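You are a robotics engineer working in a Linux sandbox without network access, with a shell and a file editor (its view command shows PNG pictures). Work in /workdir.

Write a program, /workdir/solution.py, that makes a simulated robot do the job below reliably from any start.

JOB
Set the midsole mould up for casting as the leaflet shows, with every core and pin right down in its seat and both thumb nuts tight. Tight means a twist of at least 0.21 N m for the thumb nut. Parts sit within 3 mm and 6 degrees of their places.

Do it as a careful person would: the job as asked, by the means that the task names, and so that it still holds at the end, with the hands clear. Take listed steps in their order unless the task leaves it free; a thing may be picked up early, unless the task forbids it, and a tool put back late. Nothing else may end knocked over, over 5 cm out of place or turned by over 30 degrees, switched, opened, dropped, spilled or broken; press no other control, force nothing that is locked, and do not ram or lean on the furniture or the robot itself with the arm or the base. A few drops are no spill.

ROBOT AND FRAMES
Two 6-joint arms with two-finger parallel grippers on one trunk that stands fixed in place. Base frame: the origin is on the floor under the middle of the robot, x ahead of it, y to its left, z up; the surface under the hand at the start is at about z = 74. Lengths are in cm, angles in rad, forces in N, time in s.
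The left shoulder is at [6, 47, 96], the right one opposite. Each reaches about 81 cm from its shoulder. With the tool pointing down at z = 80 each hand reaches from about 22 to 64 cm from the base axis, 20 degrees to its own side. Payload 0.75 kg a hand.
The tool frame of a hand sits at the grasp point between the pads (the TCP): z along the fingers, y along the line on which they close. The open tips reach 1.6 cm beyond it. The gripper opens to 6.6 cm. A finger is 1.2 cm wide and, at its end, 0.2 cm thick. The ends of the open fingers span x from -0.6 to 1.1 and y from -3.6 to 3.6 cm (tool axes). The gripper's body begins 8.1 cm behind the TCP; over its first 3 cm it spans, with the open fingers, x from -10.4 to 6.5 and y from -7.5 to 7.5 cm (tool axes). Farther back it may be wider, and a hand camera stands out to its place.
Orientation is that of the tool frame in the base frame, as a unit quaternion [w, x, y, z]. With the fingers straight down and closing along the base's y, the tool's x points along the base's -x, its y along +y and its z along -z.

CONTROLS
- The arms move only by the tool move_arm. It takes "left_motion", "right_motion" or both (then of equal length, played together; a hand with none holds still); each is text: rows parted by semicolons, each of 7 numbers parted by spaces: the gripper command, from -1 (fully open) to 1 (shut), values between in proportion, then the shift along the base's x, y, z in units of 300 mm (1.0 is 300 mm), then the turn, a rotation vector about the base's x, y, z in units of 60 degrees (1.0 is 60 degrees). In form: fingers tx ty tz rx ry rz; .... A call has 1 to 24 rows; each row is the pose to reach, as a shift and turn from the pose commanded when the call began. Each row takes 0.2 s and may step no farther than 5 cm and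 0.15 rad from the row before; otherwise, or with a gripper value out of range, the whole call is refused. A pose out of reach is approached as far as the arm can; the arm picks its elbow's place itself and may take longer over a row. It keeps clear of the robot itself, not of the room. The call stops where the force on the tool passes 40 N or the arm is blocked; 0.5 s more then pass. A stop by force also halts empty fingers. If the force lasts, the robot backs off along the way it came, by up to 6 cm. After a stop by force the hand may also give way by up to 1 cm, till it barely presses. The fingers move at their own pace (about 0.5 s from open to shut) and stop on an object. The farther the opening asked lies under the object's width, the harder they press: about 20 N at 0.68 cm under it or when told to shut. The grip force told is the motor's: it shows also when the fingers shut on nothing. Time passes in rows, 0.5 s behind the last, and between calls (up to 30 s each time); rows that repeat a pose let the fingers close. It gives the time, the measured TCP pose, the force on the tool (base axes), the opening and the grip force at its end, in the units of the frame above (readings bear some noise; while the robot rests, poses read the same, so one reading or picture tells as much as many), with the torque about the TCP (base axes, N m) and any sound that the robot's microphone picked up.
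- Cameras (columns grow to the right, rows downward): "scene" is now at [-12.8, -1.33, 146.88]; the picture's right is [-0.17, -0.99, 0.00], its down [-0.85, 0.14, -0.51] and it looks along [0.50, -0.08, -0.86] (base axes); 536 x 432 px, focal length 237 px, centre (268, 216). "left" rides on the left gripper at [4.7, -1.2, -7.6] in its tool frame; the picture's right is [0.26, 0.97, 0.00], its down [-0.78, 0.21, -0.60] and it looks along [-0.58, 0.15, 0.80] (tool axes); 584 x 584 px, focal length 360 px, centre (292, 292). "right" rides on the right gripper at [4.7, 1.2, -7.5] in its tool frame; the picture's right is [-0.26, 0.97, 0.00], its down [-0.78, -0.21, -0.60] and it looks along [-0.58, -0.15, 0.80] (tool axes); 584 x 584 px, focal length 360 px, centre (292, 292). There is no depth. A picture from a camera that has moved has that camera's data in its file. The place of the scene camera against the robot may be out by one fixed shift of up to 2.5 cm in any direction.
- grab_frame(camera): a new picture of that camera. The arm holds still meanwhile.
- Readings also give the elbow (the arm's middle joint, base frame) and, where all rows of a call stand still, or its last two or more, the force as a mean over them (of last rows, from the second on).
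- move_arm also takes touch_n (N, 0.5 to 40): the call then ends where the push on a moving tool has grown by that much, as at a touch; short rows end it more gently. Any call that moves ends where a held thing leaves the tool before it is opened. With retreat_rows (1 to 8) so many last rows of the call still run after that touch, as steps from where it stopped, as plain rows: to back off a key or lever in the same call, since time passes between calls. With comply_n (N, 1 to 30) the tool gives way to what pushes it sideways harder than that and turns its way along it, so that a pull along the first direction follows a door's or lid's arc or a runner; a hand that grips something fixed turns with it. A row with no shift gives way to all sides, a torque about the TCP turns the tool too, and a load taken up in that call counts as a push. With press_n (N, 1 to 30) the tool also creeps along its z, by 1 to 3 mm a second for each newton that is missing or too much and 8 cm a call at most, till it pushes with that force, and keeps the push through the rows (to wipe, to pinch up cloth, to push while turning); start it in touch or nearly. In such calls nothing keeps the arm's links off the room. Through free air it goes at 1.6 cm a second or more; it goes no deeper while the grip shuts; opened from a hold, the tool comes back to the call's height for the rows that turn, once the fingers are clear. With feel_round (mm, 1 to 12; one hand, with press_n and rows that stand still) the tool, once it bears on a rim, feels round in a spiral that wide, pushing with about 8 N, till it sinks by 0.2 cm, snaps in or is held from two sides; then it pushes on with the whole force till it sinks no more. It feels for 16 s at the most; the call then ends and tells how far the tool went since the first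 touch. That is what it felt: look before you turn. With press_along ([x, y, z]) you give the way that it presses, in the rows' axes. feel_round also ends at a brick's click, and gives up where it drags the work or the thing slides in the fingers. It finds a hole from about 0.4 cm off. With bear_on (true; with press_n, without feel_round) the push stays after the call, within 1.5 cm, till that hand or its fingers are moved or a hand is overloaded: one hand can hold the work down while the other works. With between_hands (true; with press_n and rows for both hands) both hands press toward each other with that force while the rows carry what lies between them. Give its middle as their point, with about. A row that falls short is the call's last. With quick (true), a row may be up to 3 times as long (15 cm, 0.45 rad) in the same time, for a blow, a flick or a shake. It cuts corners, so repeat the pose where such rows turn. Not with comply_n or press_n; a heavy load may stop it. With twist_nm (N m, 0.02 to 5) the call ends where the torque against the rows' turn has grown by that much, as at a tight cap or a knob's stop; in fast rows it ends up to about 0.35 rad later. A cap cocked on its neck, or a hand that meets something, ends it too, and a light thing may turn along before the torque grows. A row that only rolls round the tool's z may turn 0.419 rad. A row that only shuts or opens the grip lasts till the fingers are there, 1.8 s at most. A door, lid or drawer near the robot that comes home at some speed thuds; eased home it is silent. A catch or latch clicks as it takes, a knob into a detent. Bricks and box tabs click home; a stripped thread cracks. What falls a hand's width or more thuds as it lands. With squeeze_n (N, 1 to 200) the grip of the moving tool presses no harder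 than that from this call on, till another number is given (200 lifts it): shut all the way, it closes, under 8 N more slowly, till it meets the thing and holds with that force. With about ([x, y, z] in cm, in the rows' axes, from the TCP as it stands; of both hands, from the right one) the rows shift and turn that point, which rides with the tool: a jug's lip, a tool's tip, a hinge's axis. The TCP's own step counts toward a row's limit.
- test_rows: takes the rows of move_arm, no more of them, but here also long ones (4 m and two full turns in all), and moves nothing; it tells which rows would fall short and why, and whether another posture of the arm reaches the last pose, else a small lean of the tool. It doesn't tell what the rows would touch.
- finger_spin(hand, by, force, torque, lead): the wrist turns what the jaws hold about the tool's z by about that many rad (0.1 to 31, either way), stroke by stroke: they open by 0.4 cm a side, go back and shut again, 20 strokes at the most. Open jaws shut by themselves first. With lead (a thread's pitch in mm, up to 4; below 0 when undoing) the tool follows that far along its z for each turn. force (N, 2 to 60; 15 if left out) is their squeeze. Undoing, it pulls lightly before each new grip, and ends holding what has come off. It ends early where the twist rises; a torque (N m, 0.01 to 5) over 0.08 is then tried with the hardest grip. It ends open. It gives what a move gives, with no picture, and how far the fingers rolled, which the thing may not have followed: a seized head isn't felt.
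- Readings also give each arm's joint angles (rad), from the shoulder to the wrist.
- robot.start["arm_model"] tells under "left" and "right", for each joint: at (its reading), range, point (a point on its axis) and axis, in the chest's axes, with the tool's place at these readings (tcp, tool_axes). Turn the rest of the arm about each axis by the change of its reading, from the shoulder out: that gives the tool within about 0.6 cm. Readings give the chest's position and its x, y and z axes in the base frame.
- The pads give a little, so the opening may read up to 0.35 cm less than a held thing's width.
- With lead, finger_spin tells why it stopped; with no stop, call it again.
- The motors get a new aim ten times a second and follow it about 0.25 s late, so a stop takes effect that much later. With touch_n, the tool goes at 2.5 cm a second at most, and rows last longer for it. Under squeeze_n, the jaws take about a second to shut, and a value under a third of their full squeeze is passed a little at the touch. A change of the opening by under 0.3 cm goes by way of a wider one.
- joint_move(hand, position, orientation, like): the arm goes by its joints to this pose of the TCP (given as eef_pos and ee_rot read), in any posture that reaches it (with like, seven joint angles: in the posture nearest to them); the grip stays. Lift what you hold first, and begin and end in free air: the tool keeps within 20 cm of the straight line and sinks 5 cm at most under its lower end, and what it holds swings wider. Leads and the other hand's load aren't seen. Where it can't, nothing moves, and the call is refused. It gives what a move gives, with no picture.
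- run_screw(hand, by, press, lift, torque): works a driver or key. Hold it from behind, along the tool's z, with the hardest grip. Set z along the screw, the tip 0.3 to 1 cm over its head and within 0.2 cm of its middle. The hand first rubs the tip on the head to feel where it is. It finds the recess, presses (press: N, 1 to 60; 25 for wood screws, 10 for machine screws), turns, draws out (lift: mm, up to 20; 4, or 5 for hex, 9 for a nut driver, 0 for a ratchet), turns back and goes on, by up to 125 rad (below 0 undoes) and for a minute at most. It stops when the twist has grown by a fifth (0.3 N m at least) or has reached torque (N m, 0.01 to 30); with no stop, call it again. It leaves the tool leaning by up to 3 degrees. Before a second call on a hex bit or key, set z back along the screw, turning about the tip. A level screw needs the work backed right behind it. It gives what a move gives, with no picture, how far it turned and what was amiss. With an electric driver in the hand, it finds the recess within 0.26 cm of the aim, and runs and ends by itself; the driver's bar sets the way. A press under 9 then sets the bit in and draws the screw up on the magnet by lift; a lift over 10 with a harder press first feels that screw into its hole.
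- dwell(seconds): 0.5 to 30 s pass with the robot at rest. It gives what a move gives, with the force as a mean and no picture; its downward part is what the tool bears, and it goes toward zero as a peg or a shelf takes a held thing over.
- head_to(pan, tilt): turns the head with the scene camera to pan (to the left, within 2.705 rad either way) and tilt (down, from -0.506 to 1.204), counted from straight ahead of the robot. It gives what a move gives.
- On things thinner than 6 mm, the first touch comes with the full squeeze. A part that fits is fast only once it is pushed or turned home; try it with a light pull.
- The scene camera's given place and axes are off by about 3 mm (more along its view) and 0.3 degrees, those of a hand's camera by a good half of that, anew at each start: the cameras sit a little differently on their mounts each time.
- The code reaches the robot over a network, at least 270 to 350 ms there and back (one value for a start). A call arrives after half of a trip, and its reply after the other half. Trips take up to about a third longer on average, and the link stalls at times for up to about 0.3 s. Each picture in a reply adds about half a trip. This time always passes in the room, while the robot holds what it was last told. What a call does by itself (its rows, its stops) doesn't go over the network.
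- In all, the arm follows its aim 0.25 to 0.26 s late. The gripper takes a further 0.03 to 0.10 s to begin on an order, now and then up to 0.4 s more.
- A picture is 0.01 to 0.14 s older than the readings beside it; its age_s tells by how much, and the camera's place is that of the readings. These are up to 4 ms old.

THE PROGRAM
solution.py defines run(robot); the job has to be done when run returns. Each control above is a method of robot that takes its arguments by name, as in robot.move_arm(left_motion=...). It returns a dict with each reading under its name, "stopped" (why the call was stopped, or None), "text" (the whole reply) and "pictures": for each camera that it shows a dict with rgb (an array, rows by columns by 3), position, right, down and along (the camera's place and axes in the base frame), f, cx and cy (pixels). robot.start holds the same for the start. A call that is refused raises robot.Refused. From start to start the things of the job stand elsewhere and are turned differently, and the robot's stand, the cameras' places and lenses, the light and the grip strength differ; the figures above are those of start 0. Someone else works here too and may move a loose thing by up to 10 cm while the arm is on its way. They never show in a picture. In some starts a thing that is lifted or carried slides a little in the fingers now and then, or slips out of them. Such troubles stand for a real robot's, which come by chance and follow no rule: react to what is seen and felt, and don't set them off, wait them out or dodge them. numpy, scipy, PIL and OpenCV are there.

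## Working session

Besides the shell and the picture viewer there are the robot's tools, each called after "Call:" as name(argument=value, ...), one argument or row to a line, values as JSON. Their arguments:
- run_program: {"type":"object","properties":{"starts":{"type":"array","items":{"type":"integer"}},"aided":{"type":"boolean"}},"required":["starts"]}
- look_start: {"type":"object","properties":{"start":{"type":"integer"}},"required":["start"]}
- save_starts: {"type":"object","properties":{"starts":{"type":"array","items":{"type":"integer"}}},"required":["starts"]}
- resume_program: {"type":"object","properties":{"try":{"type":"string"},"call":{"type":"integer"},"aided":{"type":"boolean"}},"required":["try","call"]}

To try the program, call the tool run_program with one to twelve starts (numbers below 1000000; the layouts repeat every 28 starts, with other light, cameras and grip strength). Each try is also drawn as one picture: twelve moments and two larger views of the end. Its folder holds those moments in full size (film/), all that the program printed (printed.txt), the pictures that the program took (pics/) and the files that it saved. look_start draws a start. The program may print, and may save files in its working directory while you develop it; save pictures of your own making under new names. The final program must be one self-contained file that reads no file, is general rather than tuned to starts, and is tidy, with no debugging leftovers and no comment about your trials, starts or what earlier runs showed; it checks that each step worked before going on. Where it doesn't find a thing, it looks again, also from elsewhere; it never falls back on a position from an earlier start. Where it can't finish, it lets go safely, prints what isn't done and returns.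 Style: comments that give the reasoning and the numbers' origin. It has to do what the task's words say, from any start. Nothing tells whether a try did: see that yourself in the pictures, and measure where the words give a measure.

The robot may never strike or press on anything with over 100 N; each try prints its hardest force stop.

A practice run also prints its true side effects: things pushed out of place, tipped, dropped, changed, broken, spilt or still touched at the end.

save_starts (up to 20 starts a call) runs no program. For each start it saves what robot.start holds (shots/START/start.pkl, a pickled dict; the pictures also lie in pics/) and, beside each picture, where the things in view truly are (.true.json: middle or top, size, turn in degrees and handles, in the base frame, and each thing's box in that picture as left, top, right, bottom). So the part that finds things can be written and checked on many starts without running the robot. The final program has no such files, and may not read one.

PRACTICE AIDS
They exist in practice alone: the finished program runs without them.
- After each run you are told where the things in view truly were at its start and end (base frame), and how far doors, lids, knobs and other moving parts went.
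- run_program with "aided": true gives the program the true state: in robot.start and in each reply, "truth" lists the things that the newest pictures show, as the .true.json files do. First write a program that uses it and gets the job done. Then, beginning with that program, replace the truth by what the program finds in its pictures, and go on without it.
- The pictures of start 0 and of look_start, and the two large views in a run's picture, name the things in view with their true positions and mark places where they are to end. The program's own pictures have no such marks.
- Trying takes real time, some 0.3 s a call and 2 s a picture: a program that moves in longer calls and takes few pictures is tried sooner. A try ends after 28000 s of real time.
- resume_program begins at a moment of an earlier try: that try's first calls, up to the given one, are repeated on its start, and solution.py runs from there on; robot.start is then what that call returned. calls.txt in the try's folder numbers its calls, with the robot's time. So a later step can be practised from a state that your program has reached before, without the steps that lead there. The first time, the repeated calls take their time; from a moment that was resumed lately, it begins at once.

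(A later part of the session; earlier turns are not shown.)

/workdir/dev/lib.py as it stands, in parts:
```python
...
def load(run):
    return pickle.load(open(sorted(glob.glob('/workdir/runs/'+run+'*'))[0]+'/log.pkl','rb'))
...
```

```bash
cd /workdir; cat src/30_vision.py src/40_arm.py
```

```text
# ---------------------------------------------------------------- fitting shapes to pictures

class Fit:
    """A shape's pose as found in a picture: its covariance (a twist in its own frame), how many edge points were
    matched, and which share that is of those in sight."""

    def __init__(self, T, cov=None, count=0.0, share=0.0, info=None):
        self.T, self.cov, self.count, self.share, self.info = T, cov, count, share, info


class View:
    """One picture, with the pose of its camera (x to the right, y down, z ahead)."""

    CELL = 3                # px; coarseness of the map of what stands in the way
    NARROW = ((4, 1.0), (2.5, 0.9), (2.5, 0.9))          # rounds of (search reach, blur), px
    WIDE = ((14, 2.5), (8, 1.8), (5, 1.2)) + NARROW[1:]

    def __init__(self, picture):
        self.rgb = picture["rgb"].astype(np.float32)
        self.f = picture["f"]
        self.centre = np.array([picture["cx"], picture["cy"]]) - 0.5
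        self.size = np.array(self.rgb.shape[1::-1])
        axes = np.array([picture["right"], picture["down"], picture["along"]]).T
        self.camera = pose(picture["position"], Rotation.from_matrix(axes).as_matrix())
        self.blurs = {}
        u, v = np.meshgrid(*(np.arange(1, n + 1, self.CELL) for n in self.size))
        self.cells = self.rays(np.dstack([u, v]))
        self.hand = np.full(u.shape, 1e3, np.float32)
        self.depth = self.hand

    def rays(self, pixels):
        flat = (pixels - self.centre) / self.f
        return np.concatenate([flat, np.ones(flat.shape[:-1] + (1,))], -1)

    def pixels(self, points):
        """Where points given in the camera's frame show."""
        return points[..., :2] / np.maximum(points[..., 2:], 0.5) * self.f + self.centre

    def project(self, points):
        return self.pixels(apply(inv(self.camera), points))

    def on_level(self, pixels, height):
        rays = self.rays(np.asarray(pixels, float)) @ self.camera[:3, :3].T
        return self.camera[:3, 3] + rays * (height - self.camera[2, 3]) / np.minimum(rays[..., 2:], -1e-3)

    def inside(self, pixels, border=4):
        return ((pixels > border) & (pixels < self.size - 1 - border)).all(-1)

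    def depth_of(self, solids):
        """The depth at which the solids begin, cell by cell and widened by one cell."""
        depth = np.full(self.hand.shape, 1e3, np.float32)
        for solid in solids:
            solid = solid.at(inv(self.camera))
            window = np.s_[:, :]
            if solid.points[:, 2].max() < 0.5:
                continue
            if solid.points[:, 2].min() > 0.5:
                cells = self.pixels(solid.points) / self.CELL
                low, high = np.maximum(cells.min(0), 0).astype(int), np.maximum(cells.max(0) + 2, 0).astype(int)
                window = np.s_[low[1]:high[1], low[0]:high[0]]
            if depth[window].size:
                depth[window] = np.minimum(depth[window], solid.hit(np.zeros(3), self.cells[window]))
        return cv2.erode(depth, np.ones((3, 3)))

    def blocked_by(self, solids):
        """Names what may stand in front of the shapes looked for next, besides the hand."""
        self.depth = np.minimum(self.hand, self.depth_of(solids))

    def in_sight(self, pixels, depth):
        cell = np.clip(pixels / self.CELL, 0, np.array(self.depth.shape[::-1]) - 1).astype(int)
        return self.depth[cell[..., 1], cell[..., 0]] > depth - 0.1

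    def blurred(self, sigma):
        if sigma not in self.blurs:
            self.blurs[sigma] = cv2.GaussianBlur(self.rgb, (0, 0), sigma)
        return self.blurs[sigma]

    def colours(self, pixels, sigma):
        return cv2.remap(self.blurred(sigma), pixels.astype(np.float32), None, cv2.INTER_LINEAR,
                         borderMode=cv2.BORDER_REPLICATE)

    def lay(self, M, table):
        """Pixels, unit normals (toward the stronger side) and depths of the edges of a shape at M in the camera."""
        points = apply(M, table[:, :3])
        pixels = self.pixels(points)
        along, toward = (self.pixels(points + 0.01 * table[:, k:k + 3] @ M[:3, :3].T) - pixels for k in (3, 6))
        normals = unit(np.c_[-along[:, 1], along[:, 0]])
        return pixels, normals * np.sign((toward * normals).sum(1))[:, None], points[:, 2]

    def seek(self, table, pixels, normals, depth, reach, sigma):
        """Searches across each edge for a step of its colour. Gives the step's distance and a weight."""
        pitch = max(0.5, sigma / 2)
        count = int(reach / pitch) + 2
        offsets = np.arange(-count, count + 1) * pitch
        track = pixels[:, None] + offsets[:, None] * normals[:, None]
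        beside = 1.5 * max(sigma, 1) * np.c_[-normals[:, 1], normals[:, 0]][:, None]
        rgb = sum(self.colours(track + k * beside, sigma) for k in (-1, 0, 1)) / 3
        level = np.einsum("nkc,nc->nk", rgb, table[:, 9:12])
        rise = (level[:, 2:] - level[:, :-2]) * (sigma + 0.6) / (2 * pitch)
        rise = np.where(table[:, 13:] > 0, np.abs(rise), rise)
        # A step counts against the brightness around it, so that dim pictures do as well as bright ones.
        contrast = rise / (rgb[:, 1:-1].mean(-1) + 25)
        peak = np.zeros(rise.shape, bool)
        peak[:, 1:-1] = (rise[:, 1:-1] >= rise[:, :-2]) & (rise[:, 1:-1] > rise[:, 2:])
        contrast = np.maximum(contrast, 0) * (peak & self.in_sight(track[:, 1:-1], depth[:, None]))
        offsets = offsets[1:-1]
        liking = contrast / (contrast + 0.06) * np.exp(-0.5 * (offsets / (0.8 * reach)) ** 2)
        rows, best = np.arange(len(table)), np.clip(liking.argmax(1), 1, len(offsets) - 2)
        before, top, after = (rise[rows, best + k] for k in (-1, 0, 1))
        fraction = np.clip(0.5 * (before - after) / np.minimum(before - 2 * top + after, -1e-6), -0.5, 0.5)
        # Grain alone makes contrasts of about 0.008.
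        return offsets[best] + pitch * fraction, np.clip((contrast[rows, best] - 0.008) / 0.05, 0, 1)

    def fit(self, shape, expected, cov, start=None, rounds=WIDE):
        """Moves a shape until its edges lie on the picture's. shape(eye) gives its edges as seen from a place in
        its own frame; expected and cov say what is known of its pose beforehand."""
        T, prior = expected if start is None else start, np.linalg.inv(cov)
        for reach, sigma in rounds:
            M = inv(self.camera) @ T
            table = shape(inv(M)[:3, 3])
            pixels, normals, depth = self.lay(M, table)
            seen = (depth > 2) & self.inside(pixels) & self.in_sight(pixels, depth)
            if seen.sum() < 10:
                return Fit(T, cov)
            table, pixels, normals, depth = table[seen], pixels[seen], normals[seen], depth[seen]
            offset, strength = self.seek(table, pixels, normals, depth, reach, sigma)
            found, strength = pixels + offset[:, None] * normals, strength * table[:, 12]
            scale = max(0.7, reach / 4)
            for _ in range(5):
                M = inv(self.camera) @ T
                points = apply(M, table[:, :3])
                miss = ((found - self.pixels(points)) * normals).sum(1)
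                slope = np.c_[normals, -(normals * points[:, :2]).sum(1) / points[:, 2]] * self.f / points[:, 2:]
                slope = slope @ M[:3, :3]
                jacobian = np.c_[slope, np.cross(table[:, :3], slope)]
                # Neighbouring points err alike, so each counts as if it were twice as noisy as the scale.
                weight = strength / (1 + (miss / scale) ** 2) ** 2 / (2 * scale) ** 2
                info = jacobian.T @ (jacobian * weight[:, None])
                pull = jacobian.T @ (weight * miss) - prior @ untwist(inv(expected) @ T)
                T = T @ twist(np.linalg.solve(info + prior, pull))
        count = (strength * (np.abs(miss) < 1.3)).sum()
        return Fit(T, np.linalg.inv(info + prior), count, count / table[:, 12].sum(), info)

    def match(self, table, poses, sigma, tilted=True):
        """How well the edges lie on steps of their colour, for each of many poses."""
        M = inv(self.camera) @ poses
        points = np.einsum("kij,nj->kni", M[:, :3, :3], table[:, :3]) + M[:, None, :3, 3]
        pixels = self.pixels(points)
        along, toward = (self.pixels(points + 0.01 * np.einsum("kij,nj->kni", M[:, :3, :3], table[:, k:k + 3]))
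                         - pixels for k in (3, 6))
        normals = unit(np.dstack([-along[..., 1], along[..., 0]]))
        normals *= np.sign((toward * normals).sum(-1))[..., None] * sigma
        strong, weak = self.colours(pixels + normals, sigma), self.colours(pixels - normals, sigma)
        rise = ((strong - weak) * table[:, 9:12]).sum(-1) / ((strong + weak).mean(-1) / 2 + 25)
        rise = np.where(table[:, 13] > 0, np.abs(rise), rise)
        seen = self.inside(pixels) & self.in_sight(pixels, points[..., 2])
        return (rise / (np.abs(rise) + 0.15) * seen) @ table[:, 12] / table[:, 12].sum()

    def best_of(self, shape, poses, sigma, count, apart):
        """The few poses that match best and are unlike each other, with their scores."""
        poses = np.array(poses)
        table = shape(apply(inv(poses[len(poses) // 2]), self.camera[:3, 3]))
        table = table[::max(1, len(table) // 160)]
        score = np.concatenate([self.match(table, poses[k:k + 1000], sigma) for k in range(0, len(poses), 1000)])
        corners = np.einsum("kij,nj->kni", poses[:, :3, :3], table[::8, :3]) + poses[:, None, :3, 3]
        chosen = []
        for _ in range(count):
            best = score.argmax()
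            chosen.append((poses[best], score[best]))
            score = np.where(np.linalg.norm(corners - corners[best], axis=-1).max(1) < apart, -1, score)
        return chosen

    def find(self, shape, expected, cov, swing):
        """As fit, for a shape that may show up to swing (rad) away from where it is expected."""
        steps = np.arange(-swing, swing + 1e-6, 0.012)
        turns = [(a, b, c) for a in steps for b in steps for c in steps[::3] if abs(c) < 0.08]
        poses = np.tile(np.eye(4), (len(turns), 1, 1))
        poses[:, :3, :3] = Rotation.from_rotvec(turns).as_matrix()
        poses = self.camera @ poses @ inv(self.camera) @ expected
        starts = [expected] + [T for T, _ in self.best_of(shape, poses, 3.0, 5, 1.0)]
        return max((self.fit(shape, expected, cov, start) for start in starts), key=lambda fit: fit.count)

    def doubt(self, T, shift, turn):
        """The covariance that a shape at T seems to have if the camera's pose is off by this much."""
        A = adjoint(inv(T) @ self.camera)
        return A @ spread(shift, shift, shift, turn, turn, turn) @ A.T


# ---------------------------------------------------------------- the arms

class Chain:
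    """An arm's joints: waist, shoulder, elbow, forearm roll, wrist pitch and wrist roll. Their signs are those
    of the right arm; lengths come from the robot's own arm model."""

    USED = [0, 1, 3, 4, 5, 6]
    AXES = np.eye(3)[[2, 1, 1, 0, 1, 0]]
    TOOL_AXES = rotm((0, np.pi / 2, 0))

    def __init__(self, start, side):
        model = start["arm_model"][side]
        at, points, axes, limits = (np.array(model[key])[self.USED] for key in ("at", "point", "axis", "range"))
        self.shoulder = points[1] + start["chest position"]
        upper, fore, hand = points[2] - points[1], points[4] - points[2], np.array(model["tcp"]) - points[4]
        self.signs = np.sign([axes[0, 2], 1, 1, axes[3] @ fore, 1, axes[5] @ hand])
        self.low, self.high = np.sort(limits * self.signs[:, None], axis=1).T
        self.lengths = np.linalg.norm([upper, fore, hand], axis=1)
        # The upper arm is crooked forward, so this is also the elbow's reading when the arm is straight.
        self.crook = np.arctan2(np.cross(UP, upper) @ axes[1], upper[2]) - at[1]
        up, forward = self.lengths[0] * np.cos(self.crook), self.lengths[0] * np.sin(self.crook)
        self.links = np.array([(0, 0, 0), (forward, 0, up), (self.lengths[1], 0, 0), (0, 0, 0),
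                               (self.lengths[2], 0, 0), (0, 0, 0)])

    def walk(self, q):
        """The tool's pose, and each joint's place and axis."""
        R, place, places, axes = np.eye(3), self.shoulder, [], []
        for axis, link, angle in zip(self.AXES, self.links, q - [0, 0, np.pi / 2, 0, 0, 0]):
            places.append(place)
            axes.append(R @ axis)
            R = R @ rotm(axis * angle)
            place = place + R @ link
        return pose(place, R @ self.TOOL_AXES), np.array(places), np.array(axes)

    def forward(self, q):
        return self.walk(q)[0]

    def inverse(self, T):
        """The joints for a pose, with the elbow up and the wrist bent down; None beyond the arm's length."""
        upper, fore, hand = self.lengths
        x, y, z = T[:3, 3] - hand * T[:3, 2] - self.shoulder
        cos_bend = (x * x + y * y + z * z - upper ** 2 - fore ** 2) / (2 * upper * fore)
        if abs(cos_bend) > 1:
            return None
        bend, waist = np.arccos(cos_bend), np.arctan2(y, x)
        lean = np.arctan2(np.hypot(x, y), z) - np.arctan2(fore * np.sin(bend), upper + fore * cos_bend)
        W = (rotm(UP * waist) @ rotm((0, lean + bend - np.pi / 2, 0))).T @ T[:3, :3] @ self.TOOL_AXES.T
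        return np.array([waist, lean - self.crook, bend + self.crook, np.arctan2(W[1, 0], -W[2, 0]),
                         np.arccos(np.clip(W[0, 0], -1, 1)), np.arctan2(W[0, 1], W[0, 2])])


class Arm:
    """One arm with its camera. Its joints read up to 3 degrees wrong, so it learns from pictures of the mould where
    its hand really is. All poses that it takes and gives are real ones."""

    # Friction lets each joint trail its command by SLACK in the direction it last moved; weight pulls it down by SAG.
    SLACK = np.array([3.0, 16.0, 7.0, 5.0, 5.0, 6.0]) / 1000
    SAG = np.array([0.0, 15.0, 5.0, 0.0, -10.0, 0.0]) / 1000
    FULL_WIDTH = 6.6

    def __init__(self, robot, side):
        self.robot, self.side, self.chain = robot, side, Chain(robot.start, side)
        self.reading = robot.start
        self.opening = self.FULL_WIDTH
        self.trail = np.zeros(6)            # where each joint is in its slack, from -1 to 1
        self.q = self.read_joints()
        self.given_mount = inv(self.chain.forward(self.q)) @ View(robot.start["pictures"][side]).camera
        self.mount = self.given_mount
        self.mount_cov = spread(0.17, 0.17, 0.17, 0.003, 0.003, 0.003)
        self.body = body_solids(np.sign(self.mount[1, 3]))
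        # The errors: six joint offsets, a twist of the camera, and a shift of the shoulder against the mould.
        self.errors = np.zeros(15)
        self.errors_cov = spread(*[0.04] * 6, *[0.2] * 3, *[0.004] * 3, 1.5, 1.5, 0.3)

    # ---- where the hand is

    def read_joints(self):
        """Joint readings have three decimals; the tool's place is told more finely, so it trims them."""
        q = np.array(self.reading[self.side + "_joint angles"])[Chain.USED] * self.chain.signs
        T, places, axes = self.chain.walk(q)
        slope = np.cross(axes, T[:3, 3] - places).T
        miss = self.reading[self.side + "_eef_pos"] - T[:3, 3]
        return q + slope.T @ np.linalg.solve(slope @ slope.T + 100 * np.eye(3), miss)

    def camera_at(self, q):
        errors = self.errors
        return pose(errors[12:]) @ self.chain.forward(q + errors[:6]) @ self.given_mount @ twist(errors[6:12])

    def tool_at(self, q):
        return self.camera_at(q) @ inv(self.mount)

    def joints_for(self, T):
        errors = self.errors
        q = self.chain.inverse(pose(-errors[12:]) @ T @ self.mount @ inv(self.given_mount @ twist(errors[6:12])))
        return None if q is None else q - errors[:6]

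    @property
    def tool(self):
        return self.tool_at(self.q)

    @property
    def width(self):
        return self.reading[self.side + "_width"]

    @property
    def force(self):
        return np.array(self.reading[self.side + "_ft_force"])

    def camera_slope(self, q):
        """How the errors move the camera, as twists in its own frame."""
        camera = self.camera_at(q)
        _, places, axes = self.chain.walk(q + self.errors[:6])
        back = camera[:3, :3].T
        joints = np.vstack([back @ np.cross(axes, camera[:3, 3] - places - self.errors[12:]).T, back @ axes.T])
        return np.hstack([joints, np.eye(6), np.vstack([back, np.zeros((3, 3))])])

    # What the joint offsets leave unexplained: about 0.7 mm and 0.1 degrees.
    REST = spread(0.07, 0.07, 0.07, 0.002, 0.002, 0.002)

    def doubt(self, view, T):
        """The covariance that a thing at T seems to have in a view, because the hand's pose is unsure."""
        slope, A = self.camera_slope(view.q), adjoint(inv(T) @ view.camera)
        return A @ (slope @ self.errors_cov @ slope.T + self.REST) @ A.T

    def learn(self, view, fit, real, real_cov=np.zeros((6, 6))):
        """A Kalman step: a thing that is really at one pose showed at another. Moves the view and the fit along."""
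        in_camera = inv(view.camera) @ fit.T
        A = adjoint(inv(in_camera))
        noise = np.linalg.inv(A.T @ fit.info @ A + 1e-2 * np.eye(6)) + self.REST
        noise += adjoint(in_camera) @ real_cov @ adjoint(in_camera).T
        before = self.errors
        for _ in range(3):
            slope = self.camera_slope(view.q)
            miss = untwist(inv(self.camera_at(view.q)) @ real @ inv(in_camera))
            gain = self.errors_cov @ slope.T @ np.linalg.inv(slope @ self.errors_cov @ slope.T + noise)
            self.errors = before + gain @ (miss + slope @ (self.errors - before))
        self.errors_cov = (np.eye(15) - gain @ slope) @ self.errors_cov
        view.camera = self.camera_at(view.q)
        fit.T = view.camera @ in_camera

    def look(self):
        """A picture from the hand. Its camera data tell the joints' present readings."""
        view = View(self.robot.grab_frame(camera=self.side)["pictures"][self.side])
        _, places, axes = self.chain.walk(self.q)
        read = self.chain.forward(self.q) @ self.given_mount
        slope = np.vstack([np.cross(axes, read[:3, 3] - places).T, 20 * axes.T])
        miss = np.r_[view.camera[:3, 3] - read[:3, 3], 20 * rotv(view.camera[:3, :3] @ read[:3, :3].T)]
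        self.note_joints(self.q + np.linalg.solve(slope.T @ slope + np.eye(6), slope.T @ miss), np.zeros(6))
        view.q, view.camera = self.q, self.camera_at(self.q)
        view.hand = view.depth = view.depth_of([solid.at(self.tool) for solid in finger_solids(self.width)])
        return view

    def measure_mount(self, view):
        """Finds the open fingers in a picture, and so the camera's place on the hand."""
        hand, table = view.hand, finger_edges(self.width)
        view.depth = np.full_like(hand, 1e3)
        expected = view.camera @ inv(self.mount)
        A = adjoint(self.mount)
        fit = view.fit(lambda eye: table, expected, A @ self.mount_cov @ A.T, rounds=((24, 3.0),) + View.WIDE)
        view.depth = hand
        if fit.share > 0.6:
            self.mount = inv(fit.T) @ view.camera
        return fit.share > 0.6

    # ---- moving

    def note_joints(self, q, commanded):
        moved = q - self.q
        trail = np.clip(self.trail + (commanded - moved) / self.SLACK, -1, 1)
        self.trail = np.where((np.abs(moved) > 0.006) & (moved * commanded > 0), np.sign(moved), trail)
        self.q = q

    def note(self, reading, commanded=np.zeros(6)):
        self.reading = reading
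        self.note_joints(self.read_joints(), commanded)
        return reading

    def command(self):
        """The joints that the arm is being told to hold, as near as they can be known."""
        return self.q - self.SAG + self.trail * self.SLACK

    def send(self, changes, hold=1, **options):
        """One call: rows that change the commanded joints by these amounts, and rows that hold the last."""
        start = self.command()
        origin = self.chain.forward(start)
        rows = []
        for change in list(changes) + [changes[-1]] * hold:
            T = self.chain.forward(start + change)
            rows.append(np.r_[1 - 2 * self.opening / self.FULL_WIDTH, (T[:3, 3] - origin[:3, 3]) / 30,
                              rotv(T[:3, :3] @ origin[:3, :3].T) / (np.pi / 3)])
        text = "; ".join(" ".join(f"{value:.6f}" for value in row) for row in rows)
        return self.note(self.robot.move_arm(**{self.side + "_motion": text}, **options), changes[-1])

    def follow(self, path, hold=1, **options):
        """Goes through a list of joint values. Each joint's command leads by its slack, so that it starts on time."""
        trail, previous, changes = self.trail, self.q, []
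        for q in path:
            lead = np.clip((q - previous) / 0.002, -1, 1)
            trail = trail + np.abs(lead) * (np.sign(lead) - trail)
            changes.append(q - self.q + (trail - self.trail) * self.SLACK)
            previous = q
        done = np.zeros(6)
        for k in range(0, len(changes), 20):
            piece = np.array(changes[k:k + 20])
            reading = self.send(piece - done, hold if k + 20 >= len(changes) else 0, **options)
            done = piece[-1]
            if reading["stopped"]:
                break
        return reading

    def shift(self, point, goal, step=0.5, **options):
        """Takes a point that rides with the tool straight to a goal. The robot follows small turns only to about
        half a degree, so these rows don't turn; they are found by playing the joints' slack through beforehand."""
        start, q = self.command(), self.q
        origin, here = self.chain.forward(start), apply(self.tool, point)
        lead = self.q + self.trail * self.SLACK - start
        count = min(int(np.linalg.norm(goal - here) / step) + 1, 20)
        offset, changes = np.zeros(3), []
        for mark in np.linspace(here, goal, count + 1)[1:]:
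            aim, reached = start + (changes[-1] if changes else 0), q
            for _ in range(25):
                miss = mark - apply(self.tool_at(reached), point)
                further = self.chain.inverse(pose(offset + 0.8 * miss) @ origin)
                if np.linalg.norm(miss) < 0.01 or further is None:
                    break
                offset, aim = offset + 0.8 * miss, further
                reached = np.clip(q, aim + lead - self.SLACK, aim + lead + self.SLACK)
            q = reached
            changes.append(aim - start)
        return self.send(changes, 2, **options)

    def settle(self, point, goal, tolerance=0.04, tries=5):
        """Corrects until the point is over the goal. The shoulder's friction allows less care in height."""
        for _ in range(tries):
            miss = goal - apply(self.tool, point)
            if np.linalg.norm(miss[:2]) < tolerance and abs(miss[2]) < 0.15:
                break
            self.shift(point, goal - UP * np.clip(miss[2], -0.08, 0.08))
        return np.linalg.norm((goal - apply(self.tool, point))[:2])

    def line_to(self, T, step=2.0):
        """The joint values along a straight way."""
        here = self.tool
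        x = untwist(inv(here) @ T)
        count = int(max(np.linalg.norm(x[:3]) / step, np.linalg.norm(x[3:]) / (0.04 * step))) + 1
        return [self.joints_for(between(here, T, (k + 1) / count)) for k in range(count)]

    def swing_to(self, q):
        """The joint values along a way on which all joints turn evenly, within the limits of a row."""
        count = 1
        while True:
            path = np.linspace(self.q, q, count + 1)
            poses = [self.chain.forward(point) for point in path]
            steps = np.array([untwist(inv(A) @ B) for A, B in zip(poses, poses[1:])])
            excess = max(np.linalg.norm(steps[:, :3], axis=1).max() / 3.0,
                         np.linalg.norm(steps[:, 3:], axis=1).max() / 0.1)
            if excess <= 1:
                return path[1:]
            count = max(count + 1, int(count * excess))

    def slide(self, T, step=2.0, **options):
        return self.follow(self.line_to(T, step), **options)

    def swing(self, T):
        return self.follow(self.swing_to(self.joints_for(T)))

    def grip(self, opening, **options):
        self.opening = opening
        return self.send([np.zeros(6)], 3, **options)
```

```bash
cd /workdir; cat dev/spy.py dev/x0.py dev/x2.py dev/x6.py dev/lib.py dev/mv.py dev/build.py; cat shots/0/pics/000_scene.true.json | head -c 3000
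```

```text
# ---- development only
import pickle as _pk, glob as _gl, copy as _cp, traceback as _tb
np.set_printoptions(precision=3, suppress=True, linewidth=200)
def _strip(o):
    o = dict(o); o['pictures'] = {k: {a: b for a, b in p.items() if a != 'rgb'} for k, p in o.get('pictures', {}).items()}
    return o
class _Refused(Exception): pass
class EndOfLog(BaseException): pass
class Spy:
    """Logs every call. With replay=(run prefix, n), the first n calls are answered from that run's log."""
    def __init__(s, robot, replay=None):
        s.robot, s.log, s.n, s.old, s.upto = robot, [], 0, [], 0
        s.Refused = robot.Refused if robot else _Refused
        if replay:
            folder = sorted(_gl.glob('/workdir/runs/' + replay[0] + '*'))[0]
            s.old = _pk.load(open(folder + '/log.pkl', 'rb')); s.upto = len(s.old) - 1 if replay[1] is None else replay[1]
            s.folder = folder
            s.start = s.load(0); s.log.append(s.old[0])
        else:
            s.start = robot.start; s.keep('start', {}, s.start)
    def load(s, n):
        e = s.old[n]; o = _cp.deepcopy(e['out'])
        for k, p in o['pictures'].items(): p['rgb'] = cv2.imdecode(e['jpg'][k], 1)
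        return o
    def keep(s, name, kw, out):
        s.log.append(dict(name=name, kw=kw, out=_strip(out), jpg={k: cv2.imencode('.webp', p['rgb'], [cv2.IMWRITE_WEBP_QUALITY, 101])[1] if 0 else cv2.imencode('.png', p['rgb'], [cv2.IMWRITE_PNG_COMPRESSION, 1])[1] for k, p in out.get('pictures', {}).items()}))
    def __getattr__(s, name):
        def call(**kw):
            if s.n < s.upto:
                s.n += 1
                assert s.old[s.n]['name'] == name, (s.n, s.old[s.n]['name'], name)
                s.log.append(s.old[s.n]); return s.load(s.n)
            if s.robot is None: raise EndOfLog()
            out = getattr(s.robot, name)(**kw); s.n += 1; s.keep(name, kw, out)
            return out
        return call
    def things(s, name):
        for e in s.log[::-1]:
            T = e['out'].get('truth'); T = T['things'] if isinstance(T, dict) else T
            got = [t for t in T or [] if t['name'] == name]
            if got: return got
        return []
    def dump(s): _pk.dump(s.log, open('log.pkl', 'wb'))
def spied(job, replay=None):
    def run(robot):
        spy = Spy(robot, replay)
        try: job(spy)
        except Exception: _tb.print_exc(file=__import__('sys').stdout)
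        finally: spy.dump()
    return run
DOWN=np.diag([-1.,1,-1])
def tl(p,t=0.,az=0.): return pose(p,rotm(UP*az)@rotm((0,-t,0))@DOWN)
def mm(T,U): return untwist(pose(-T[:3,3])@U@pose(rotation=T[:3,:3].T))*[10,10,10,1000,1000,1000]
def calib(a,M,views,shape=mould_edges):
    for i,T in enumerate(views):
        a.swing(T); v=a.look()
        if i==0: print('mount',a.measure_mount(v))
        f=v.find(shape,M,a.doubt(v,M),0.12) if i==0 else v.fit(shape,M,a.doubt(v,M))
        print('calib',round(f.count),round(f.share,2)); a.learn(v,f,M)
def setup(robot):
    L,R=Arm(robot,'left'),Arm(robot,'right')
    gp=np.array([t['centre'] for t in robot.things('guide pin')])
    M=upright([gp[:,0].max()-2.7,gp[:,1].min()+36.6,77.8],-np.pi/2)
    L.swing(tl((25,35,98))); R.swing(tl((30,-35,98)))
    m=M[:3,3]
    calib(R,M,[tl(m+(-10,-8,14),0.3,0.6),tl(m+(-3,-6,7),0.5,1.3),tl(m+(-2,-4,7),0.7,0.1)])
    return L,R,M
TIP=np.array([0.33,0,1.6])
def at_tip(p,t,az,back=0.):
    T=tl(p,t,az); return T@pose(-TIP+[0,0,back])
def okq(a,T):
    q=a.joints_for(T); return q is not None and q[2]>0.62 and q[4]>0.3 and q[1]<1.15 and abs(q[5])<2.9
def show(a,o,tag=''):
    print(tag,'|',o['stopped'],'| tip',apply(a.tool,TIP).round(2),'F',a.force,'w',a.width,o[a.side+'_gripper_force'],'t',o['t'],[l for l in o['text'].split('\n') if not l.startswith(('left','right','chest','head','t:'))])
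def tru(robot,name,p):
    t=min(robot.things(name),key=lambda t:np.linalg.norm(np.array(t['centre'])-p)); return t['centre'],t['yaw'],t['tilt']
def still(a,n=2,**kw):
    return a.send([np.zeros(6)],n-1,**kw)
def see_rack(a,K,first=False):
    v=a.look(); loose=spread(*([1,1,0.03,0.001,0.001,0.02] if first else [0.15,0.15,0.03,0.001,0.001,0.003]))
    f=v.find(rack_edges,K,a.doubt(v,K)+loose,0.06) if first else v.fit(rack_edges,K,a.doubt(v,K)+loose)
    a.learn(v,f,K,loose); print('  rack %.2f %d'%(f.share,f.count),(inv(K)@f.T)[:3,3]); return v,f.T
def see_mould(a,M,shape=mould_edges,block=()):
    v=a.look(); v.blocked_by(block); f=v.fit(shape,M,a.doubt(v,M)); a.learn(v,f,M); print('  mould %.2f %d'%(f.share,f.count),(inv(M)@f.T)[:3,3]); v.blocked_by([]); return v,f.T
def in_hand(a,v,kind,held,tag=''):
    E=a.tool@held; A=adjoint(inv(held))
    g=pose((0.33,0,1.2)); B=adjoint(inv(held)@g)
    C=B@spread(0.3,0.08,0.3,0.01,0.06,0.02)@B.T
    st=v.best_of(kind.edges,[a.tool@pose((x,y,z))@held for x in np.arange(-.6,.61,.1) for y in (-.1,0,.1) for z in np.arange(-.6,.61,.15)],2.0,3,0.2)
    f=max((v.fit(kind.edges,E,C,T,View.WIDE[1:]) for T in [E]+[T for T,_ in st]),key=lambda f:f.count); new=inv(a.tool)@f.T
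    robot=a.robot; robot.log[-1].setdefault('fits',[]).append((kind.name,inv(v.camera)@f.T,a.width))
    print('  in hand',tag,'%.2f %d'%(f.share,f.count),'foot moved',(new[:3,3]-held[:3,3]).round(2),'lean %.1f'%np.degrees(lean_of(f.T)),'true',tru(robot,kind.name,f.T[:3,3])[2]); return new
def press(a,n=10,**kw):
    down=a.chain.forward(a.q)[:3,:3]@a.tool[:3,:3].T@-UP
    return still(a,kw.pop('rows',2),press_n=n,press_along=[float(x) for x in down],**kw)
def put_pose(a,held,seat,t,az):
    """tool pose with the part upright on the seat, tool near (t,az)"""
    R0=tl((0,0,0),t,az)[:3,:3]; ax=R0@held[:3,2]; R1=rotm(np.cross(ax,UP))@R0
    return pose(seat-R1@held[:3,3],R1)

def fine(a,pt,goal,tag=''):
    a.shift(pt,goal); e=[(apply(a.tool,pt)-goal)*10]
    for i in range(4):
        n=a.robot.n; a.settle(pt,goal,tries=1)
        if a.robot.n==n: break
        e.append((apply(a.tool,pt)-goal)*10)
    print('  fine',tag,*[x.round(1) for x in e])
def truth0(robot,name):
    st=robot.log[0]['out']['truth']; st=st['things'] if isinstance(st,dict) else st
    return [t for t in st if t['name']==name]
def see(a,kind,E,tag=''):
    v=a.look(); f=v.fit(kind.edges,E,spread(0.5,0.5,0.05,0.003,0.003,0.2 if kind.period else 0.01),rounds=((24,3),)+View.WIDE)
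    robot=a.robot; robot.log[-1].setdefault('fits',[]).append((kind.name,inv(v.camera)@f.T,a.width))
    print('  see',kind.name,tag,'%.2f %d'%(f.share,f.count),f.T[:3,3],'yaw %.1f'%np.degrees(yaw_of(f.T)),tru(robot,kind.name,f.T[:3,3])); return f.T
def job(robot):
    L,R,M=setup(robot); m=M[:3,3]; K=M@pose((29,0.5,-1.4))
    R.swing(tl(K[:3,3]+(-4,0,14),0.2,0.2)); v,S=see_rack(R,K,True); K=upright((*S[:2,3],76.4),yaw_of(S))
    for k,((_,place),hole) in enumerate(zip(RACK_PLACES[6:],GUIDE_HOLES)):
        h=apply(M,(*hole,0)); az=np.arctan2(h[1]+47,h[0]-6); depth=[1.3,1.8,1.3][k]
        t=next(t for t in np.arange(0,1,0.05) if okq(R,at_tip(h+(0,0,2),t,az)) and okq(R,at_tip(h+(0,0,8),t,az)))
        pin=apply(K,place); G=at_tip(pin+(0,0,4.4-depth),t,[0.9,0.8,0.4][k]); print('tilt',t,R.joints_for(G))
        R.opening=2.6; R.swing(raised(G,9)); R.slide(raised(G,3),hold=2); v,S=see_rack(R,K); P0=S@pose(place); G=pose(P0[:3,3]-pin)@G
        show(R,R.slide(G,step=1,hold=2),'at pin')
        show(R,R.grip(0),'grip'); held=inv(R.tool)@P0; held=pose((0,-apply(held,(0,0,3.2))[1],0))@held; print('top in tool',apply(held,(0,0,4.4)))
        R.slide(raised(G,4),step=1); R.slide(raised(G,9)); held=in_hand(R,R.look(),GUIDE,held,'lifted')
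        P=put_pose(R,held,h,t,az)
        R.swing(raised(P,6)); R.slide(raised(P,2.5),hold=2); v,S=see_mould(R,M); in_hand(R,v,GUIDE,held,'over'); h=apply(S,(*hole,0)); P=put_pose(R,held,h,t,az)
        off=pose([(0,0,0),(0.25,0.15,0),(0,0,0)][k])
        R.slide(off@raised(P,0.4),step=0.5,hold=2); R.look(); print('hover foot-hole',apply(R.tool@held,(0,0,0))-h)
        if k==2: show(R,R.slide(raised(P,-1.7),step=0.3,hold=2),'plain')
        else: show(R,press(R,10,feel_round=4),'feel')
        v=R.look(); print('foot-hole',apply(R.tool@held,(0,0,0))-h,tru(robot,'guide pin',R.tool[:3,3])); in_hand(R,v,GUIDE,held,'in')
        show(R,R.grip(2.6),'open'); R.slide(raised(R.tool,6)); R.look(); print(tru(robot,'guide pin',h))
run=spied(job)
def job(robot):
    L,R,M=setup(robot); m=M[:3,3]
    t=truth0(robot,'cover plate')[0]; E=upright((*t['centre'][:2],74.8),np.radians(t['yaw'])); print(t)
    grip=np.array([-1.8,0,0.7]); tilt=0.3
    G=at_tip(apply(E,grip),tilt,yaw_of(E)+np.pi/2); print(R.joints_for(G))
    R.opening=4; R.swing(raised(G,10)); R.slide(raised(G,4),hold=2); v=R.look(); f=v.fit(plate_edges,E,spread(.5,.5,.1,.005,.005,.03),rounds=((24,3),)+View.WIDE); E=f.T; print('plate',f.share,E[:3,3])
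    G=at_tip(apply(E,grip),tilt,yaw_of(E)+np.pi/2); fine(R,TIP,apply(G,TIP),'handle'); show(R,R.grip(0),'grip'); held=inv(R.tool)@E
    def plate_in_hand(held,tag):
        v=R.look(); f=v.fit(plate_edges,R.tool@held,spread(.3,.3,.3,.08,.08,.03),rounds=((24,3),)+View.WIDE)
        print(tag,'%.2f %d'%(f.share,f.count),'moved',untwist(inv(R.tool@held)@f.T),'tilt deg',np.degrees(f.T[2,:2]),'z',f.T[2,3],tru(robot,'cover plate',m)); return inv(R.tool)@f.T
    show(R,R.slide(raised(G,2),step=0.5),'lift'); held=plate_in_hand(held,'lifted'); show(R,R.slide(raised(G,9),step=1),'lift'); held=plate_in_hand(held,'high')
    seat=M@pose((0,0,0.8)); P=seat@inv(held); print(R.joints_for(P))
    R.slide(raised(P,5.5),step=1.5); held=plate_in_hand(held,'over'); P=seat@inv(held); R.slide(raised(P,3),step=1,hold=2); held=plate_in_hand(held,'lower')
    print('pose err',untwist(inv(seat)@R.tool@held)); fine(R,held[:3,3],seat[:3,3]+(0,0,2.4),'plate'); print('pose err',untwist(inv(seat)@R.tool@held))
    show(R,R.shift(held[:3,3],seat[:3,3]-(0,0,0.3),0.25),'down'); print('pose err',untwist(inv(seat)@R.tool@held)); plate_in_hand(held,'down')
    show(R,R.grip(4),'open'); R.slide(raised(R.tool,8)); see_mould(R,seat,plate_edges); print(tru(robot,'cover plate',m)); R.swing(tl((30,-35,98)))
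    calib(L,seat,[tl(m+(-10,8,14),0.3,-0.6),tl(m+(-3,9,8),0.5,-1.3),tl(m+(-2,7,8),0.7,-0.1)],plate_edges)
    t=truth0(robot,'thumb nut')[0]; E=upright((*t['centre'][:2],74)); az=np.arctan2(E[1,3]-47,E[0,3]-6)
    G=at_tip(E[:3,3]+(0,0,0.6),0,az); L.opening=5; L.swing(raised(G,9)); L.slide(raised(G,3),hold=2); E=see(L,NUT,E)
    fine(L,TIP-(0.33,0,0),E[:3,3]+(0,0,0.55),'nut'); show(L,L.grip(0),'grip'); held=inv(L.tool)@E
    L.slide(raised(G,10)); held=in_hand(L,L.look(),NUT,held); stud=apply(seat,(-11.6,0,0))
    P=put_pose(L,held,stud,0,-0.8); print(L.joints_for(P)); L.swing(raised(P,6)); L.slide(raised(P,2.6),hold=2); v,S=see_mould(L,seat,plate_edges); stud=apply(S,(-11.6,0,0)); held=in_hand(L,v,NUT,held)
    fine(L,held[:3,3],stud+(0,0,1.7),'stud'); show(L,L.shift(held[:3,3],stud+(0,0,0.4),0.15),'down'); print('foot',apply(L.tool@held,(0,0,0))-stud); in_hand(L,L.look(),NUT,held); print(tru(robot,'thumb nut',stud))
    for i in range(4):
        T=L.tool; c=apply(T@held,(0,0,1)); path=[L.joints_for(pose(c)@upright((0,0,0),-0.1*k-0.1)@pose(-c)@T) for k in range(6)]
        show(L,L.follow(path),'turn'); L.look(); print('foot',apply(L.tool@held,(0,0,0))-stud,tru(robot,'thumb nut',stud),L.reading['left_ft_torque'])
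    for i in range(6):
        show(L,L.note(robot.finger_spin(hand='left',by=6.28,force=15,torque=0.25,lead=1.25)),'spin'); L.look(); print(tru(robot,'thumb nut',stud),L.reading['left_ft_torque'])
        if L.width<1: break
    L.opening=5; L.grip(5); L.slide(raised(L.tool,6)); L.look()
run=spied(job,('016',50))
import glob,pickle,json,sys
_src=''.join(open(f).read() for f in sorted(glob.glob('/workdir/src/*.py')))
open('/tmp/all_src.py','w').write(_src)
exec(compile(_src,'/tmp/all_src.py','exec'))
np.set_printoptions(precision=3,suppress=True,linewidth=200)
def overlay(v,items,crop=None,sc=2,gamma=0.7):
    """items: (shape,T) ; returns upright BGR"""
    im=cv2.resize(np.uint8(255*(np.clip(v.rgb[...,::-1],0,255)/255)**gamma),None,fx=sc,fy=sc,interpolation=cv2.INTER_CUBIC); allp=[]
    for shape,T in items:
        M=inv(v.camera)@T; t=shape(inv(M)[:3,3]); px,n,d=v.lay(M,t); ok=(d>2)&v.inside(px)&v.in_sight(px,d)
        if ok.sum()==0: continue
        off,w=v.seek(t[ok],px[ok],n[ok],d[ok],2.5,0.9); allp.append(px[ok])
        for u,o,ww in zip(px[ok],off,w): cv2.circle(im,tuple(((u+0.5)*sc*4-2).astype(int)),4,(0,255,0) if abs(o)<1.3 and ww>0.3 else (255,0,255),-1,shift=2)
    if crop and allp:
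        c=(np.vstack(allp).min(0)+np.vstack(allp).max(0))/2*sc; im=cv2.getRectSubPix(im,(crop,crop),tuple(map(float,c)))
    return im[::-1,::-1].copy()
def sheet(ims,cols,out='/workdir/view/a.png'):
    ims=list(ims)
    while len(ims)%cols: ims.append(0*ims[0])
    cv2.imwrite(out,np.vstack([np.hstack(ims[i:i+cols]) for i in range(0,len(ims),cols)]))
def load(run):
    return pickle.load(open(sorted(glob.glob('/workdir/runs/'+run+'*'))[0]+'/log.pkl','rb'))
def view_of(e,camera=None):
    k,p=next(iter(e['out']['pictures'].items())); v=View(dict(p,rgb=cv2.imdecode(e['jpg'][k],1)))
    if camera is not None: v.camera=camera
    return v
def zoom(v,p,half=2.4,size=300,gamma=0.7,marks=()):
    c=v.project(np.array(p,float)); r=half*v.f/apply(inv(v.camera),p)[2]; s=size/(2*r)
    A=np.array([[-s,0,size/2+s*c[0]],[0,-s,size/2+s*c[1]]])
    im=cv2.warpAffine(np.uint8(255*(np.clip(v.rgb[...,::-1],0,255)/255)**gamma),A,(size,size),flags=cv2.INTER_CUBIC)
    for P,col in marks:
        for u in v.project(P): cv2.circle(im,tuple(((A@np.r_[u,1])*4).astype(int)),4,col,-1,shift=2)
    return im
import cv2,numpy as np,sys,glob
# usage: mv.py run cols scale idx...
run=glob.glob(f'/workdir/runs/{sys.argv[1]}*')[0]; cols=int(sys.argv[2]); sc=float(sys.argv[3])
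fs=sorted(glob.glob(run+'/pics/*.png'))
if len(sys.argv)>4: fs=[f for n in sys.argv[4:] for f in fs if f.split('/')[-1].startswith(n)]
else: fs=[f for f in fs if not f.split('/')[-1].startswith('000')]
ims=[]
for f in fs:
    im=cv2.imread(f)
    if 'scene' not in f: im=im[::-1,::-1]
    im=cv2.resize(im,(int(584*sc),int(584*sc)),interpolation=cv2.INTER_AREA if sc<1 else cv2.INTER_CUBIC)
    cv2.putText(im,f.split('/')[-1][:-4],(5,15),0,0.5,(0,255,255),1); ims.append(im)
while len(ims)%cols: ims.append(np.zeros_like(ims[0]))
cv2.imwrite('/workdir/view/a.png',np.vstack([np.hstack(ims[i:i+cols]) for i in range(0,len(ims),cols)]))
"""build.py [final | extra files...]: concatenates src/*.py (+ dev extras) into solution.py"""
import glob,sys
src=''.join(open(f).read() for f in sorted(glob.glob('/workdir/src/*.py')))
for f in sys.argv[1:]:
    if f!='final': src+='\n\n'+open('/workdir/dev/'+f+'.py').read()
open('/workdir/solution.py','w').write(src)
compile(src,'solution.py','exec'); print(len(src.splitlines()),'lines')
{"time_s": 0.0, "things": [{"name": "core pin", "centre": [46.8, -28.4, 76.0], "size": [1.3, 1.3, 3.4], "yaw": -90.0, "tilt": 0, "foot_top_z": [74.2, 77.7]}, {"name": "core pin", "centre": [46.8, -32.2, 76.0], "size": [1.3, 1.3, 3.4], "yaw": -90.0, "tilt": 0, "foot_top_z": [74.2, 77.7]}, {"name": "core pin", "centre": [51.2, -32.2, 76.0], "size": [1.3, 1.3, 3.4], "yaw": -90.0, "tilt": 0, "foot_top_z": [74.2, 77.7]}, {"name": "core pin", "centre": [46.8, -36.0, 76.0], "size": [1.3, 1.3, 3.4], "yaw": -90.0, "tilt": 0, "foot_top_z": [74.2, 77.7]}, {"name": "core pin", "centre": [51.2, -36.0, 76.0], "size": [1.3, 1.3, 3.4], "yaw": -90.0, "tilt": 0, "foot_top_z": [74.2, 77.7]}, {"name": "sprue bush", "centre": [40.3, -30.7, 75.1], "size": [2.2, 2.2, 2.2], "yaw": -110.0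, "tilt": 0, "foot_top_z": [74.0, 76.2], "box": [317, 179, 323, 186]}, {"name": "guide pin", "centre": [51.2, -39.8, 77.0], "size": [1.2, 1.2, 4.4], "yaw": -90.0, "tilt": 0, "foot_top_z": [74.8, 79.2]}, {"name": "guide pin", "centre": [46.8, -43.6, 77.0], "size": [1.2, 1.2, 4.4], "yaw": -90.0, "tilt": 0, "foot_top_z": [74.8, 79.2]}, {"name": "guide pin", "centre": [51.2, -43.6, 77.0], "size": [1.2, 1.2, 4.4], "yaw": -90.0, "tilt": 0, "foot_top_z": [74.8, 79.2]}, {"name": "heel core", "centre": [32.1, -17.2, 75.1], "size": [2.6, 2.2, 2.2], "yaw": -75.0, "tilt": 0, "foot_top_z": [74.0, 76.2], "box": [285, 202, 293, 210]}, {"name": "ball core", "centre": [29.8, -25.6, 75.1], "size": [2.9, 2.7, 2.2], "yaw": 146.0, "tilt": 0, "foot_top_z": [74.0, 76.2], "box": [309, 203, 318, 213]}, {"name": "arch core", "centre": [33.1, -33.8, 74.6], "size": [2.6, 1.4, 1.3], "yaw": -19.0, "tilt": 0, "foot_top_z": [74.0, 75.3], "box": [331, 194, 335, 202]}, {"name": "cover plate", "centre": [34.4, 0.7, 75.6], "size": [26.4, 10.4, 3.2], "yaw": -92.0, "tilt": 0, "foot_top_z": [74.0, 77.2], "box": [200, 193, 277, 227]}, {"name": "thumb nut", "centre": [42.1, 20.4, 74.7], "size": [3.0, 3.0, 1.5], "yaw": 68.0, "tilt": 0, "foot_top_z": [74.0, 75.5], "box": [177, 194, 186, 202]}, {"name": "thumb nut", "centre": [54.2, 16.9, 74.7], "size": [3.0, 3.0, 1.5], "yaw": 123.0, "tilt": 0, "foot_top_z": [74.0, 75.5], "box": [187, 168, 195, 175]}]}
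```

View /workdir/start0/pics/000_scene.png

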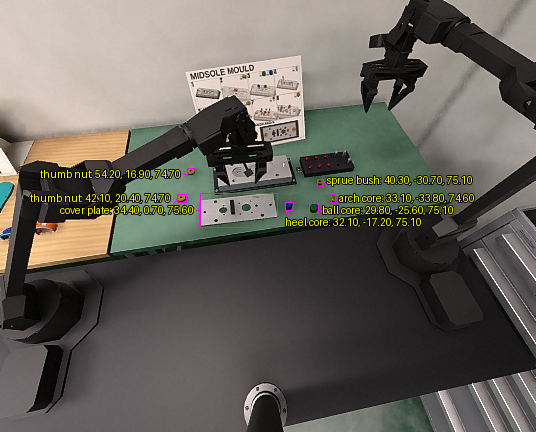

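```bash
cd /workdir; cat runs/017_start20/calls.txt | cut -c1-110 | tail -45; cat runs/017_start20/printed.txt | cut -c1-330 | tail -32
```

```text
35 62.1 s grab_frame
36 66.0 s move_arm
37 69.9 s move_arm
38 70.2 s grab_frame
39 73.8 s move_arm
40 74.1 s grab_frame
41 78.6 s move_arm
42 78.9 s grab_frame
43 82.4 s move_arm
44 84.3 s move_arm
45 84.6 s grab_frame
46 87.5 s move_arm
47 88.9 s move_arm
48 90.8 s move_arm
49 92.8 s move_arm
50 93.1 s grab_frame
51 98.2 s move_arm
52 99.8 s move_arm
53 100.2 s grab_frame
54 102.2 s move_arm
55 103.7 s move_arm
56 105.1 s move_arm
57 106.5 s move_arm
58 108.0 s move_arm
59 110.8 s move_arm
60 111.1 s grab_frame
61 113.8 s move_arm
62 114.1 s grab_frame
63 116.5 s move_arm
64 116.9 s grab_frame
65 119.4 s move_arm
66 119.7 s grab_frame
67 122.1 s move_arm
68 122.4 s grab_frame
69 184.4 s finger_spin
70 184.8 s grab_frame
71 243.8 s finger_spin
72 244.1 s grab_frame
73 293.9 s finger_spin
74 294.3 s grab_frame
75 328.7 s finger_spin
76 329.0 s grab_frame
77 331.1 s move_arm
78 332.7 s move_arm
79 333.1 s grab_frame
mount True
calib 295 0.93
calib 326 0.89
calib 158 0.89
  see thumb nut  0.95 82 [49.935 15.564 74.043] yaw 0.0 ([49.8, 15.8, 74.7], 45.0, 0)
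  fine nut [ 0.2 -0.1 -2.3] [-0.1 -0.1  0.6]
grip | None | tip [49.58 15.62 74.71] F [-3.   1.6 -0.3] w 2.69 29.5 t 90.8 []
  in hand  0.95 67 foot moved [-0.28 -0.14 -0.14] lean 1.0 true 1
[-0.864  0.962  0.873  0.064  1.346 -0.041]
  mould 0.73 84 [0.02  0.034 0.008]
  in hand  0.71 50 foot moved [ 0.01 -0.01  0.01] lean 0.3 true 1
  fine stud [ 0.2  1.  -0.6] [ 0.4  0.5 -0.2] [ 0.7  0.  -0. ] [-0.7  1.9 -0. ] [ 1.9 -2.5 -1.8]
down | None | tip [43.09  4.91 79.92] F [ 8.6 -9.1  4.8] w 2.69 29.5 t 110.8 []
foot [-0.039 -0.089  0.77 ]
  in hand  0.92 67 foot moved [-0.01 -0.   -0.  ] lean 0.8 true 0
([43.5, 4.6, 80.1], 24.0, 0)
turn | None | tip [43.41  5.04 79.89] F [  9.9 -11.6   4. ] w 2.69 29.5 t 113.8 []
foot [-0.129 -0.042  0.73 ] ([43.5, 4.6, 80.1], -10.0, 0) [0.0, 0.32, 0.09]
turn | None | tip [43.77  4.99 79.9 ] F [ 10.  -12.3   2.1] w 2.69 30.2 t 116.5 []
foot [-0.116 -0.006  0.706] ([43.5, 4.6, 80.1], -45.0, 0) [0.02, 0.1, 0.07]
turn | None | tip [44.01  4.71 79.86] F [ 13.3 -16.    0.3] w 2.69 29.9 t 119.4 []
foot [-0.083  0.002  0.691] ([43.5, 4.6, 80.1], -79.0, 0) [0.23, 0.21, 0.11]
turn | None | tip [44.07  4.34 79.86] F [ 5.3 -5.7 -1.4] w 2.69 30.0 t 122.1 []
foot [-0.06  -0.012  0.669] ([43.5, 4.6, 80.1], -114.0, 0) [0.07, 0.04, 0.07]
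spin | None | tip [43.66  4.39 79.14] F [ 3.7 -2.9  0.1] w 6.61 0.1 t 184.4 ['fingers rolled: 6.283', 'strokes: 5']
([43.5, 4.6, 79.9], -124.0, 0) [0.08, 0.16, 0.01]
spin | the force on the tool changed by as much as was asked; the commanded pose is now the measured one | tip [43.88  4.62 78.55] F [1.  0.5 0.7] w 6.61 0.1 t 243.8 ['stopped: the force on the tool changed by as much as was asked; the commanded pose is now the measured one', 'fingers rolled: 3.316', 'strokes: 2']
([43.5, 4.6, 79.9], 46.0, 0) [-0.27, -0.16, -0.03]
spin | the grip shut on nothing | tip [44.79  3.   79.05] F [-2.9  3.6  0.4] w 1.85 14.2 t 293.9 ['fingers rolled: 2.391', 'strokes: 3', 'stopped: the grip shut on nothing']
([43.5, 4.6, 79.8], -48.0, 0) [-0.08, -0.12, -0.04]
spin | the grip shut on nothing | tip [45.47  3.09 78.76] F [ 2.  -1.9 -2.3] w 0.91 15.8 t 328.7 ['fingers rolled: 0.017', 'strokes: 1', 'stopped: the grip shut on nothing']
([43.5, 4.6, 79.8], -49.0, 0) [-0.02, 0.0, 0.07]
```

```bash
cd /workdir; python3 - <<'E'
import json
for n in range(28):
    T=json.load(open(f'/workdir/shots/{n}/pics/000_scene.true.json'))['things']
    import glob
    al={}
    for f in glob.glob(f'/workdir/shots/{n}/pics/*.true.json'):
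        for t in json.load(open(f))['things']: al[(t['name'],tuple(t['centre']))]=t
    s=''
    for t in al.values():
        if t['name'] in('core pin','guide pin') and t['tilt']==0: continue
        s+=' %s(%.0f,%.0f%s)'%(t['name'].split()[0][:5],t['centre'][0],t['centre'][1],(',%d'%t['yaw']) if t['name'][:3] in('cov','lea') else '')
    print(n,s)
E
```

```text
0  sprue(40,-31) heel(32,-17) ball(30,-26) arch(33,-34) cover(34,1,-92) thumb(42,20) thumb(54,17)
1  sprue(30,-37) heel(31,-18) ball(39,-26) arch(36,-35) cover(33,5,-88) thumb(38,28) thumb(51,23)
2  sprue(35,-17) heel(31,-24) ball(42,-31) arch(37,-26) cover(33,0,-85) thumb(39,24) thumb(52,18) leafl(71,-16,-99)
3  sprue(40,-31) heel(35,-23) ball(33,-32) arch(28,-24) cover(36,7,81) thumb(49,26) thumb(49,16)
4  sprue(56,-12) heel(38,-24) ball(30,-27) arch(41,-42) cover(34,8,85) thumb(46,15) thumb(60,16)
5  sprue(62,-18) heel(44,-32) ball(41,-23) arch(46,-28) cover(38,-1,-91) thumb(58,12) thumb(57,20)
6  sprue(55,-46) heel(36,-15) ball(39,-27) arch(34,-32) cover(33,2,-91) thumb(51,16) thumb(58,22)
7  sprue(36,-36) heel(30,-23) ball(39,-27) arch(30,-35) cover(32,2,-91) thumb(42,13) thumb(51,18)
8  core(54,-27) sprue(40,-42) heel(42,-28) ball(48,-28) arch(46,-39) cover(43,-3,-93) thumb(55,13) thumb(55,20)
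9  sprue(56,-47) heel(41,-30) ball(33,-32) arch(41,-36) cover(34,-1,-96) thumb(53,23) thumb(50,16)
10  heel(35,-24) ball(30,-29) arch(43,-42) cover(32,-4,-88) thumb(40,22) thumb(58,23) leafl(73,-7,-90)
11  sprue(47,-44) heel(46,-21) ball(48,-35) arch(41,-35) cover(44,-3,-92) thumb(51,25) thumb(55,17)
12  sprue(61,-31) heel(29,-22) ball(34,-24) cover(32,-5,-91) thumb(43,8) thumb(50,19)
13  sprue(39,-23) heel(30,-27) ball(42,-30) arch(36,-35) cover(33,-0,-86) thumb(54,13) thumb(54,20)
14  sprue(64,-37) heel(37,-20) ball(37,-29) arch(44,-28) cover(38,0,-84) thumb(60,15) thumb(59,23)
15  sprue(41,-28) heel(37,-22) ball(32,-32) arch(32,-22) cover(34,-2,-85) thumb(37,17) thumb(50,18) leafl(68,-5,-81)
16  sprue(56,-31) heel(34,-9) ball(28,-18) arch(35,-36) cover(34,11,-91) thumb(43,14) thumb(57,12)
17  sprue(58,-46) heel(39,-23) ball(38,-34) arch(31,-38) cover(34,6,-90) thumb(49,17) thumb(66,18) leafl(68,-11,-94)
18  sprue(60,-26) heel(37,-18) ball(32,-28) arch(32,-35) cover(32,2,-91) thumb(33,21) thumb(42,13) leafl(70,-0,-86)
19  sprue(49,-35) heel(48,-30) ball(39,-15) arch(42,-33) cover(44,4,-93) thumb(54,14) thumb(66,26)
20  sprue(42,-51) heel(30,-28) ball(29,-33) arch(34,-38) cover(29,-0,-86) thumb(50,16) thumb(56,15) leafl(66,-10,-96)
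21  core(42,-23) sprue(62,-9) heel(30,-28) ball(35,-18) arch(40,-36) cover(34,2,79) thumb(38,20) thumb(48,32)
22  sprue(57,-43) heel(37,-30) ball(30,-27) arch(34,-40) cover(34,4,-102) thumb(43,29) leafl(70,-1,-94)
23  sprue(43,-41) heel(35,-20) ball(34,-29) arch(44,-29) cover(34,-2,-96) thumb(45,21) thumb(58,20)
24  sprue(31,-48) heel(32,-8) ball(29,-27) arch(35,-42) cover(28,9,-85) thumb(52,15) thumb(50,23) leafl(69,-1,-87)
25  sprue(56,-42) heel(33,-29) ball(33,-23) arch(35,-34) cover(28,0,-88) thumb(44,24) thumb(57,21) leafl(66,-15,-85)
26  sprue(31,-41) heel(39,-30) ball(43,-22) arch(37,-43) cover(39,-4,-93) thumb(53,16) thumb(57,24) leafl(75,-10,-97)
27  core(46,-25) sprue(38,-45) heel(32,-22) ball(40,-28) arch(31,-30) cover(34,0,-89) thumb(46,17) thumb(68,19) leafl(71,-8,-95)
```

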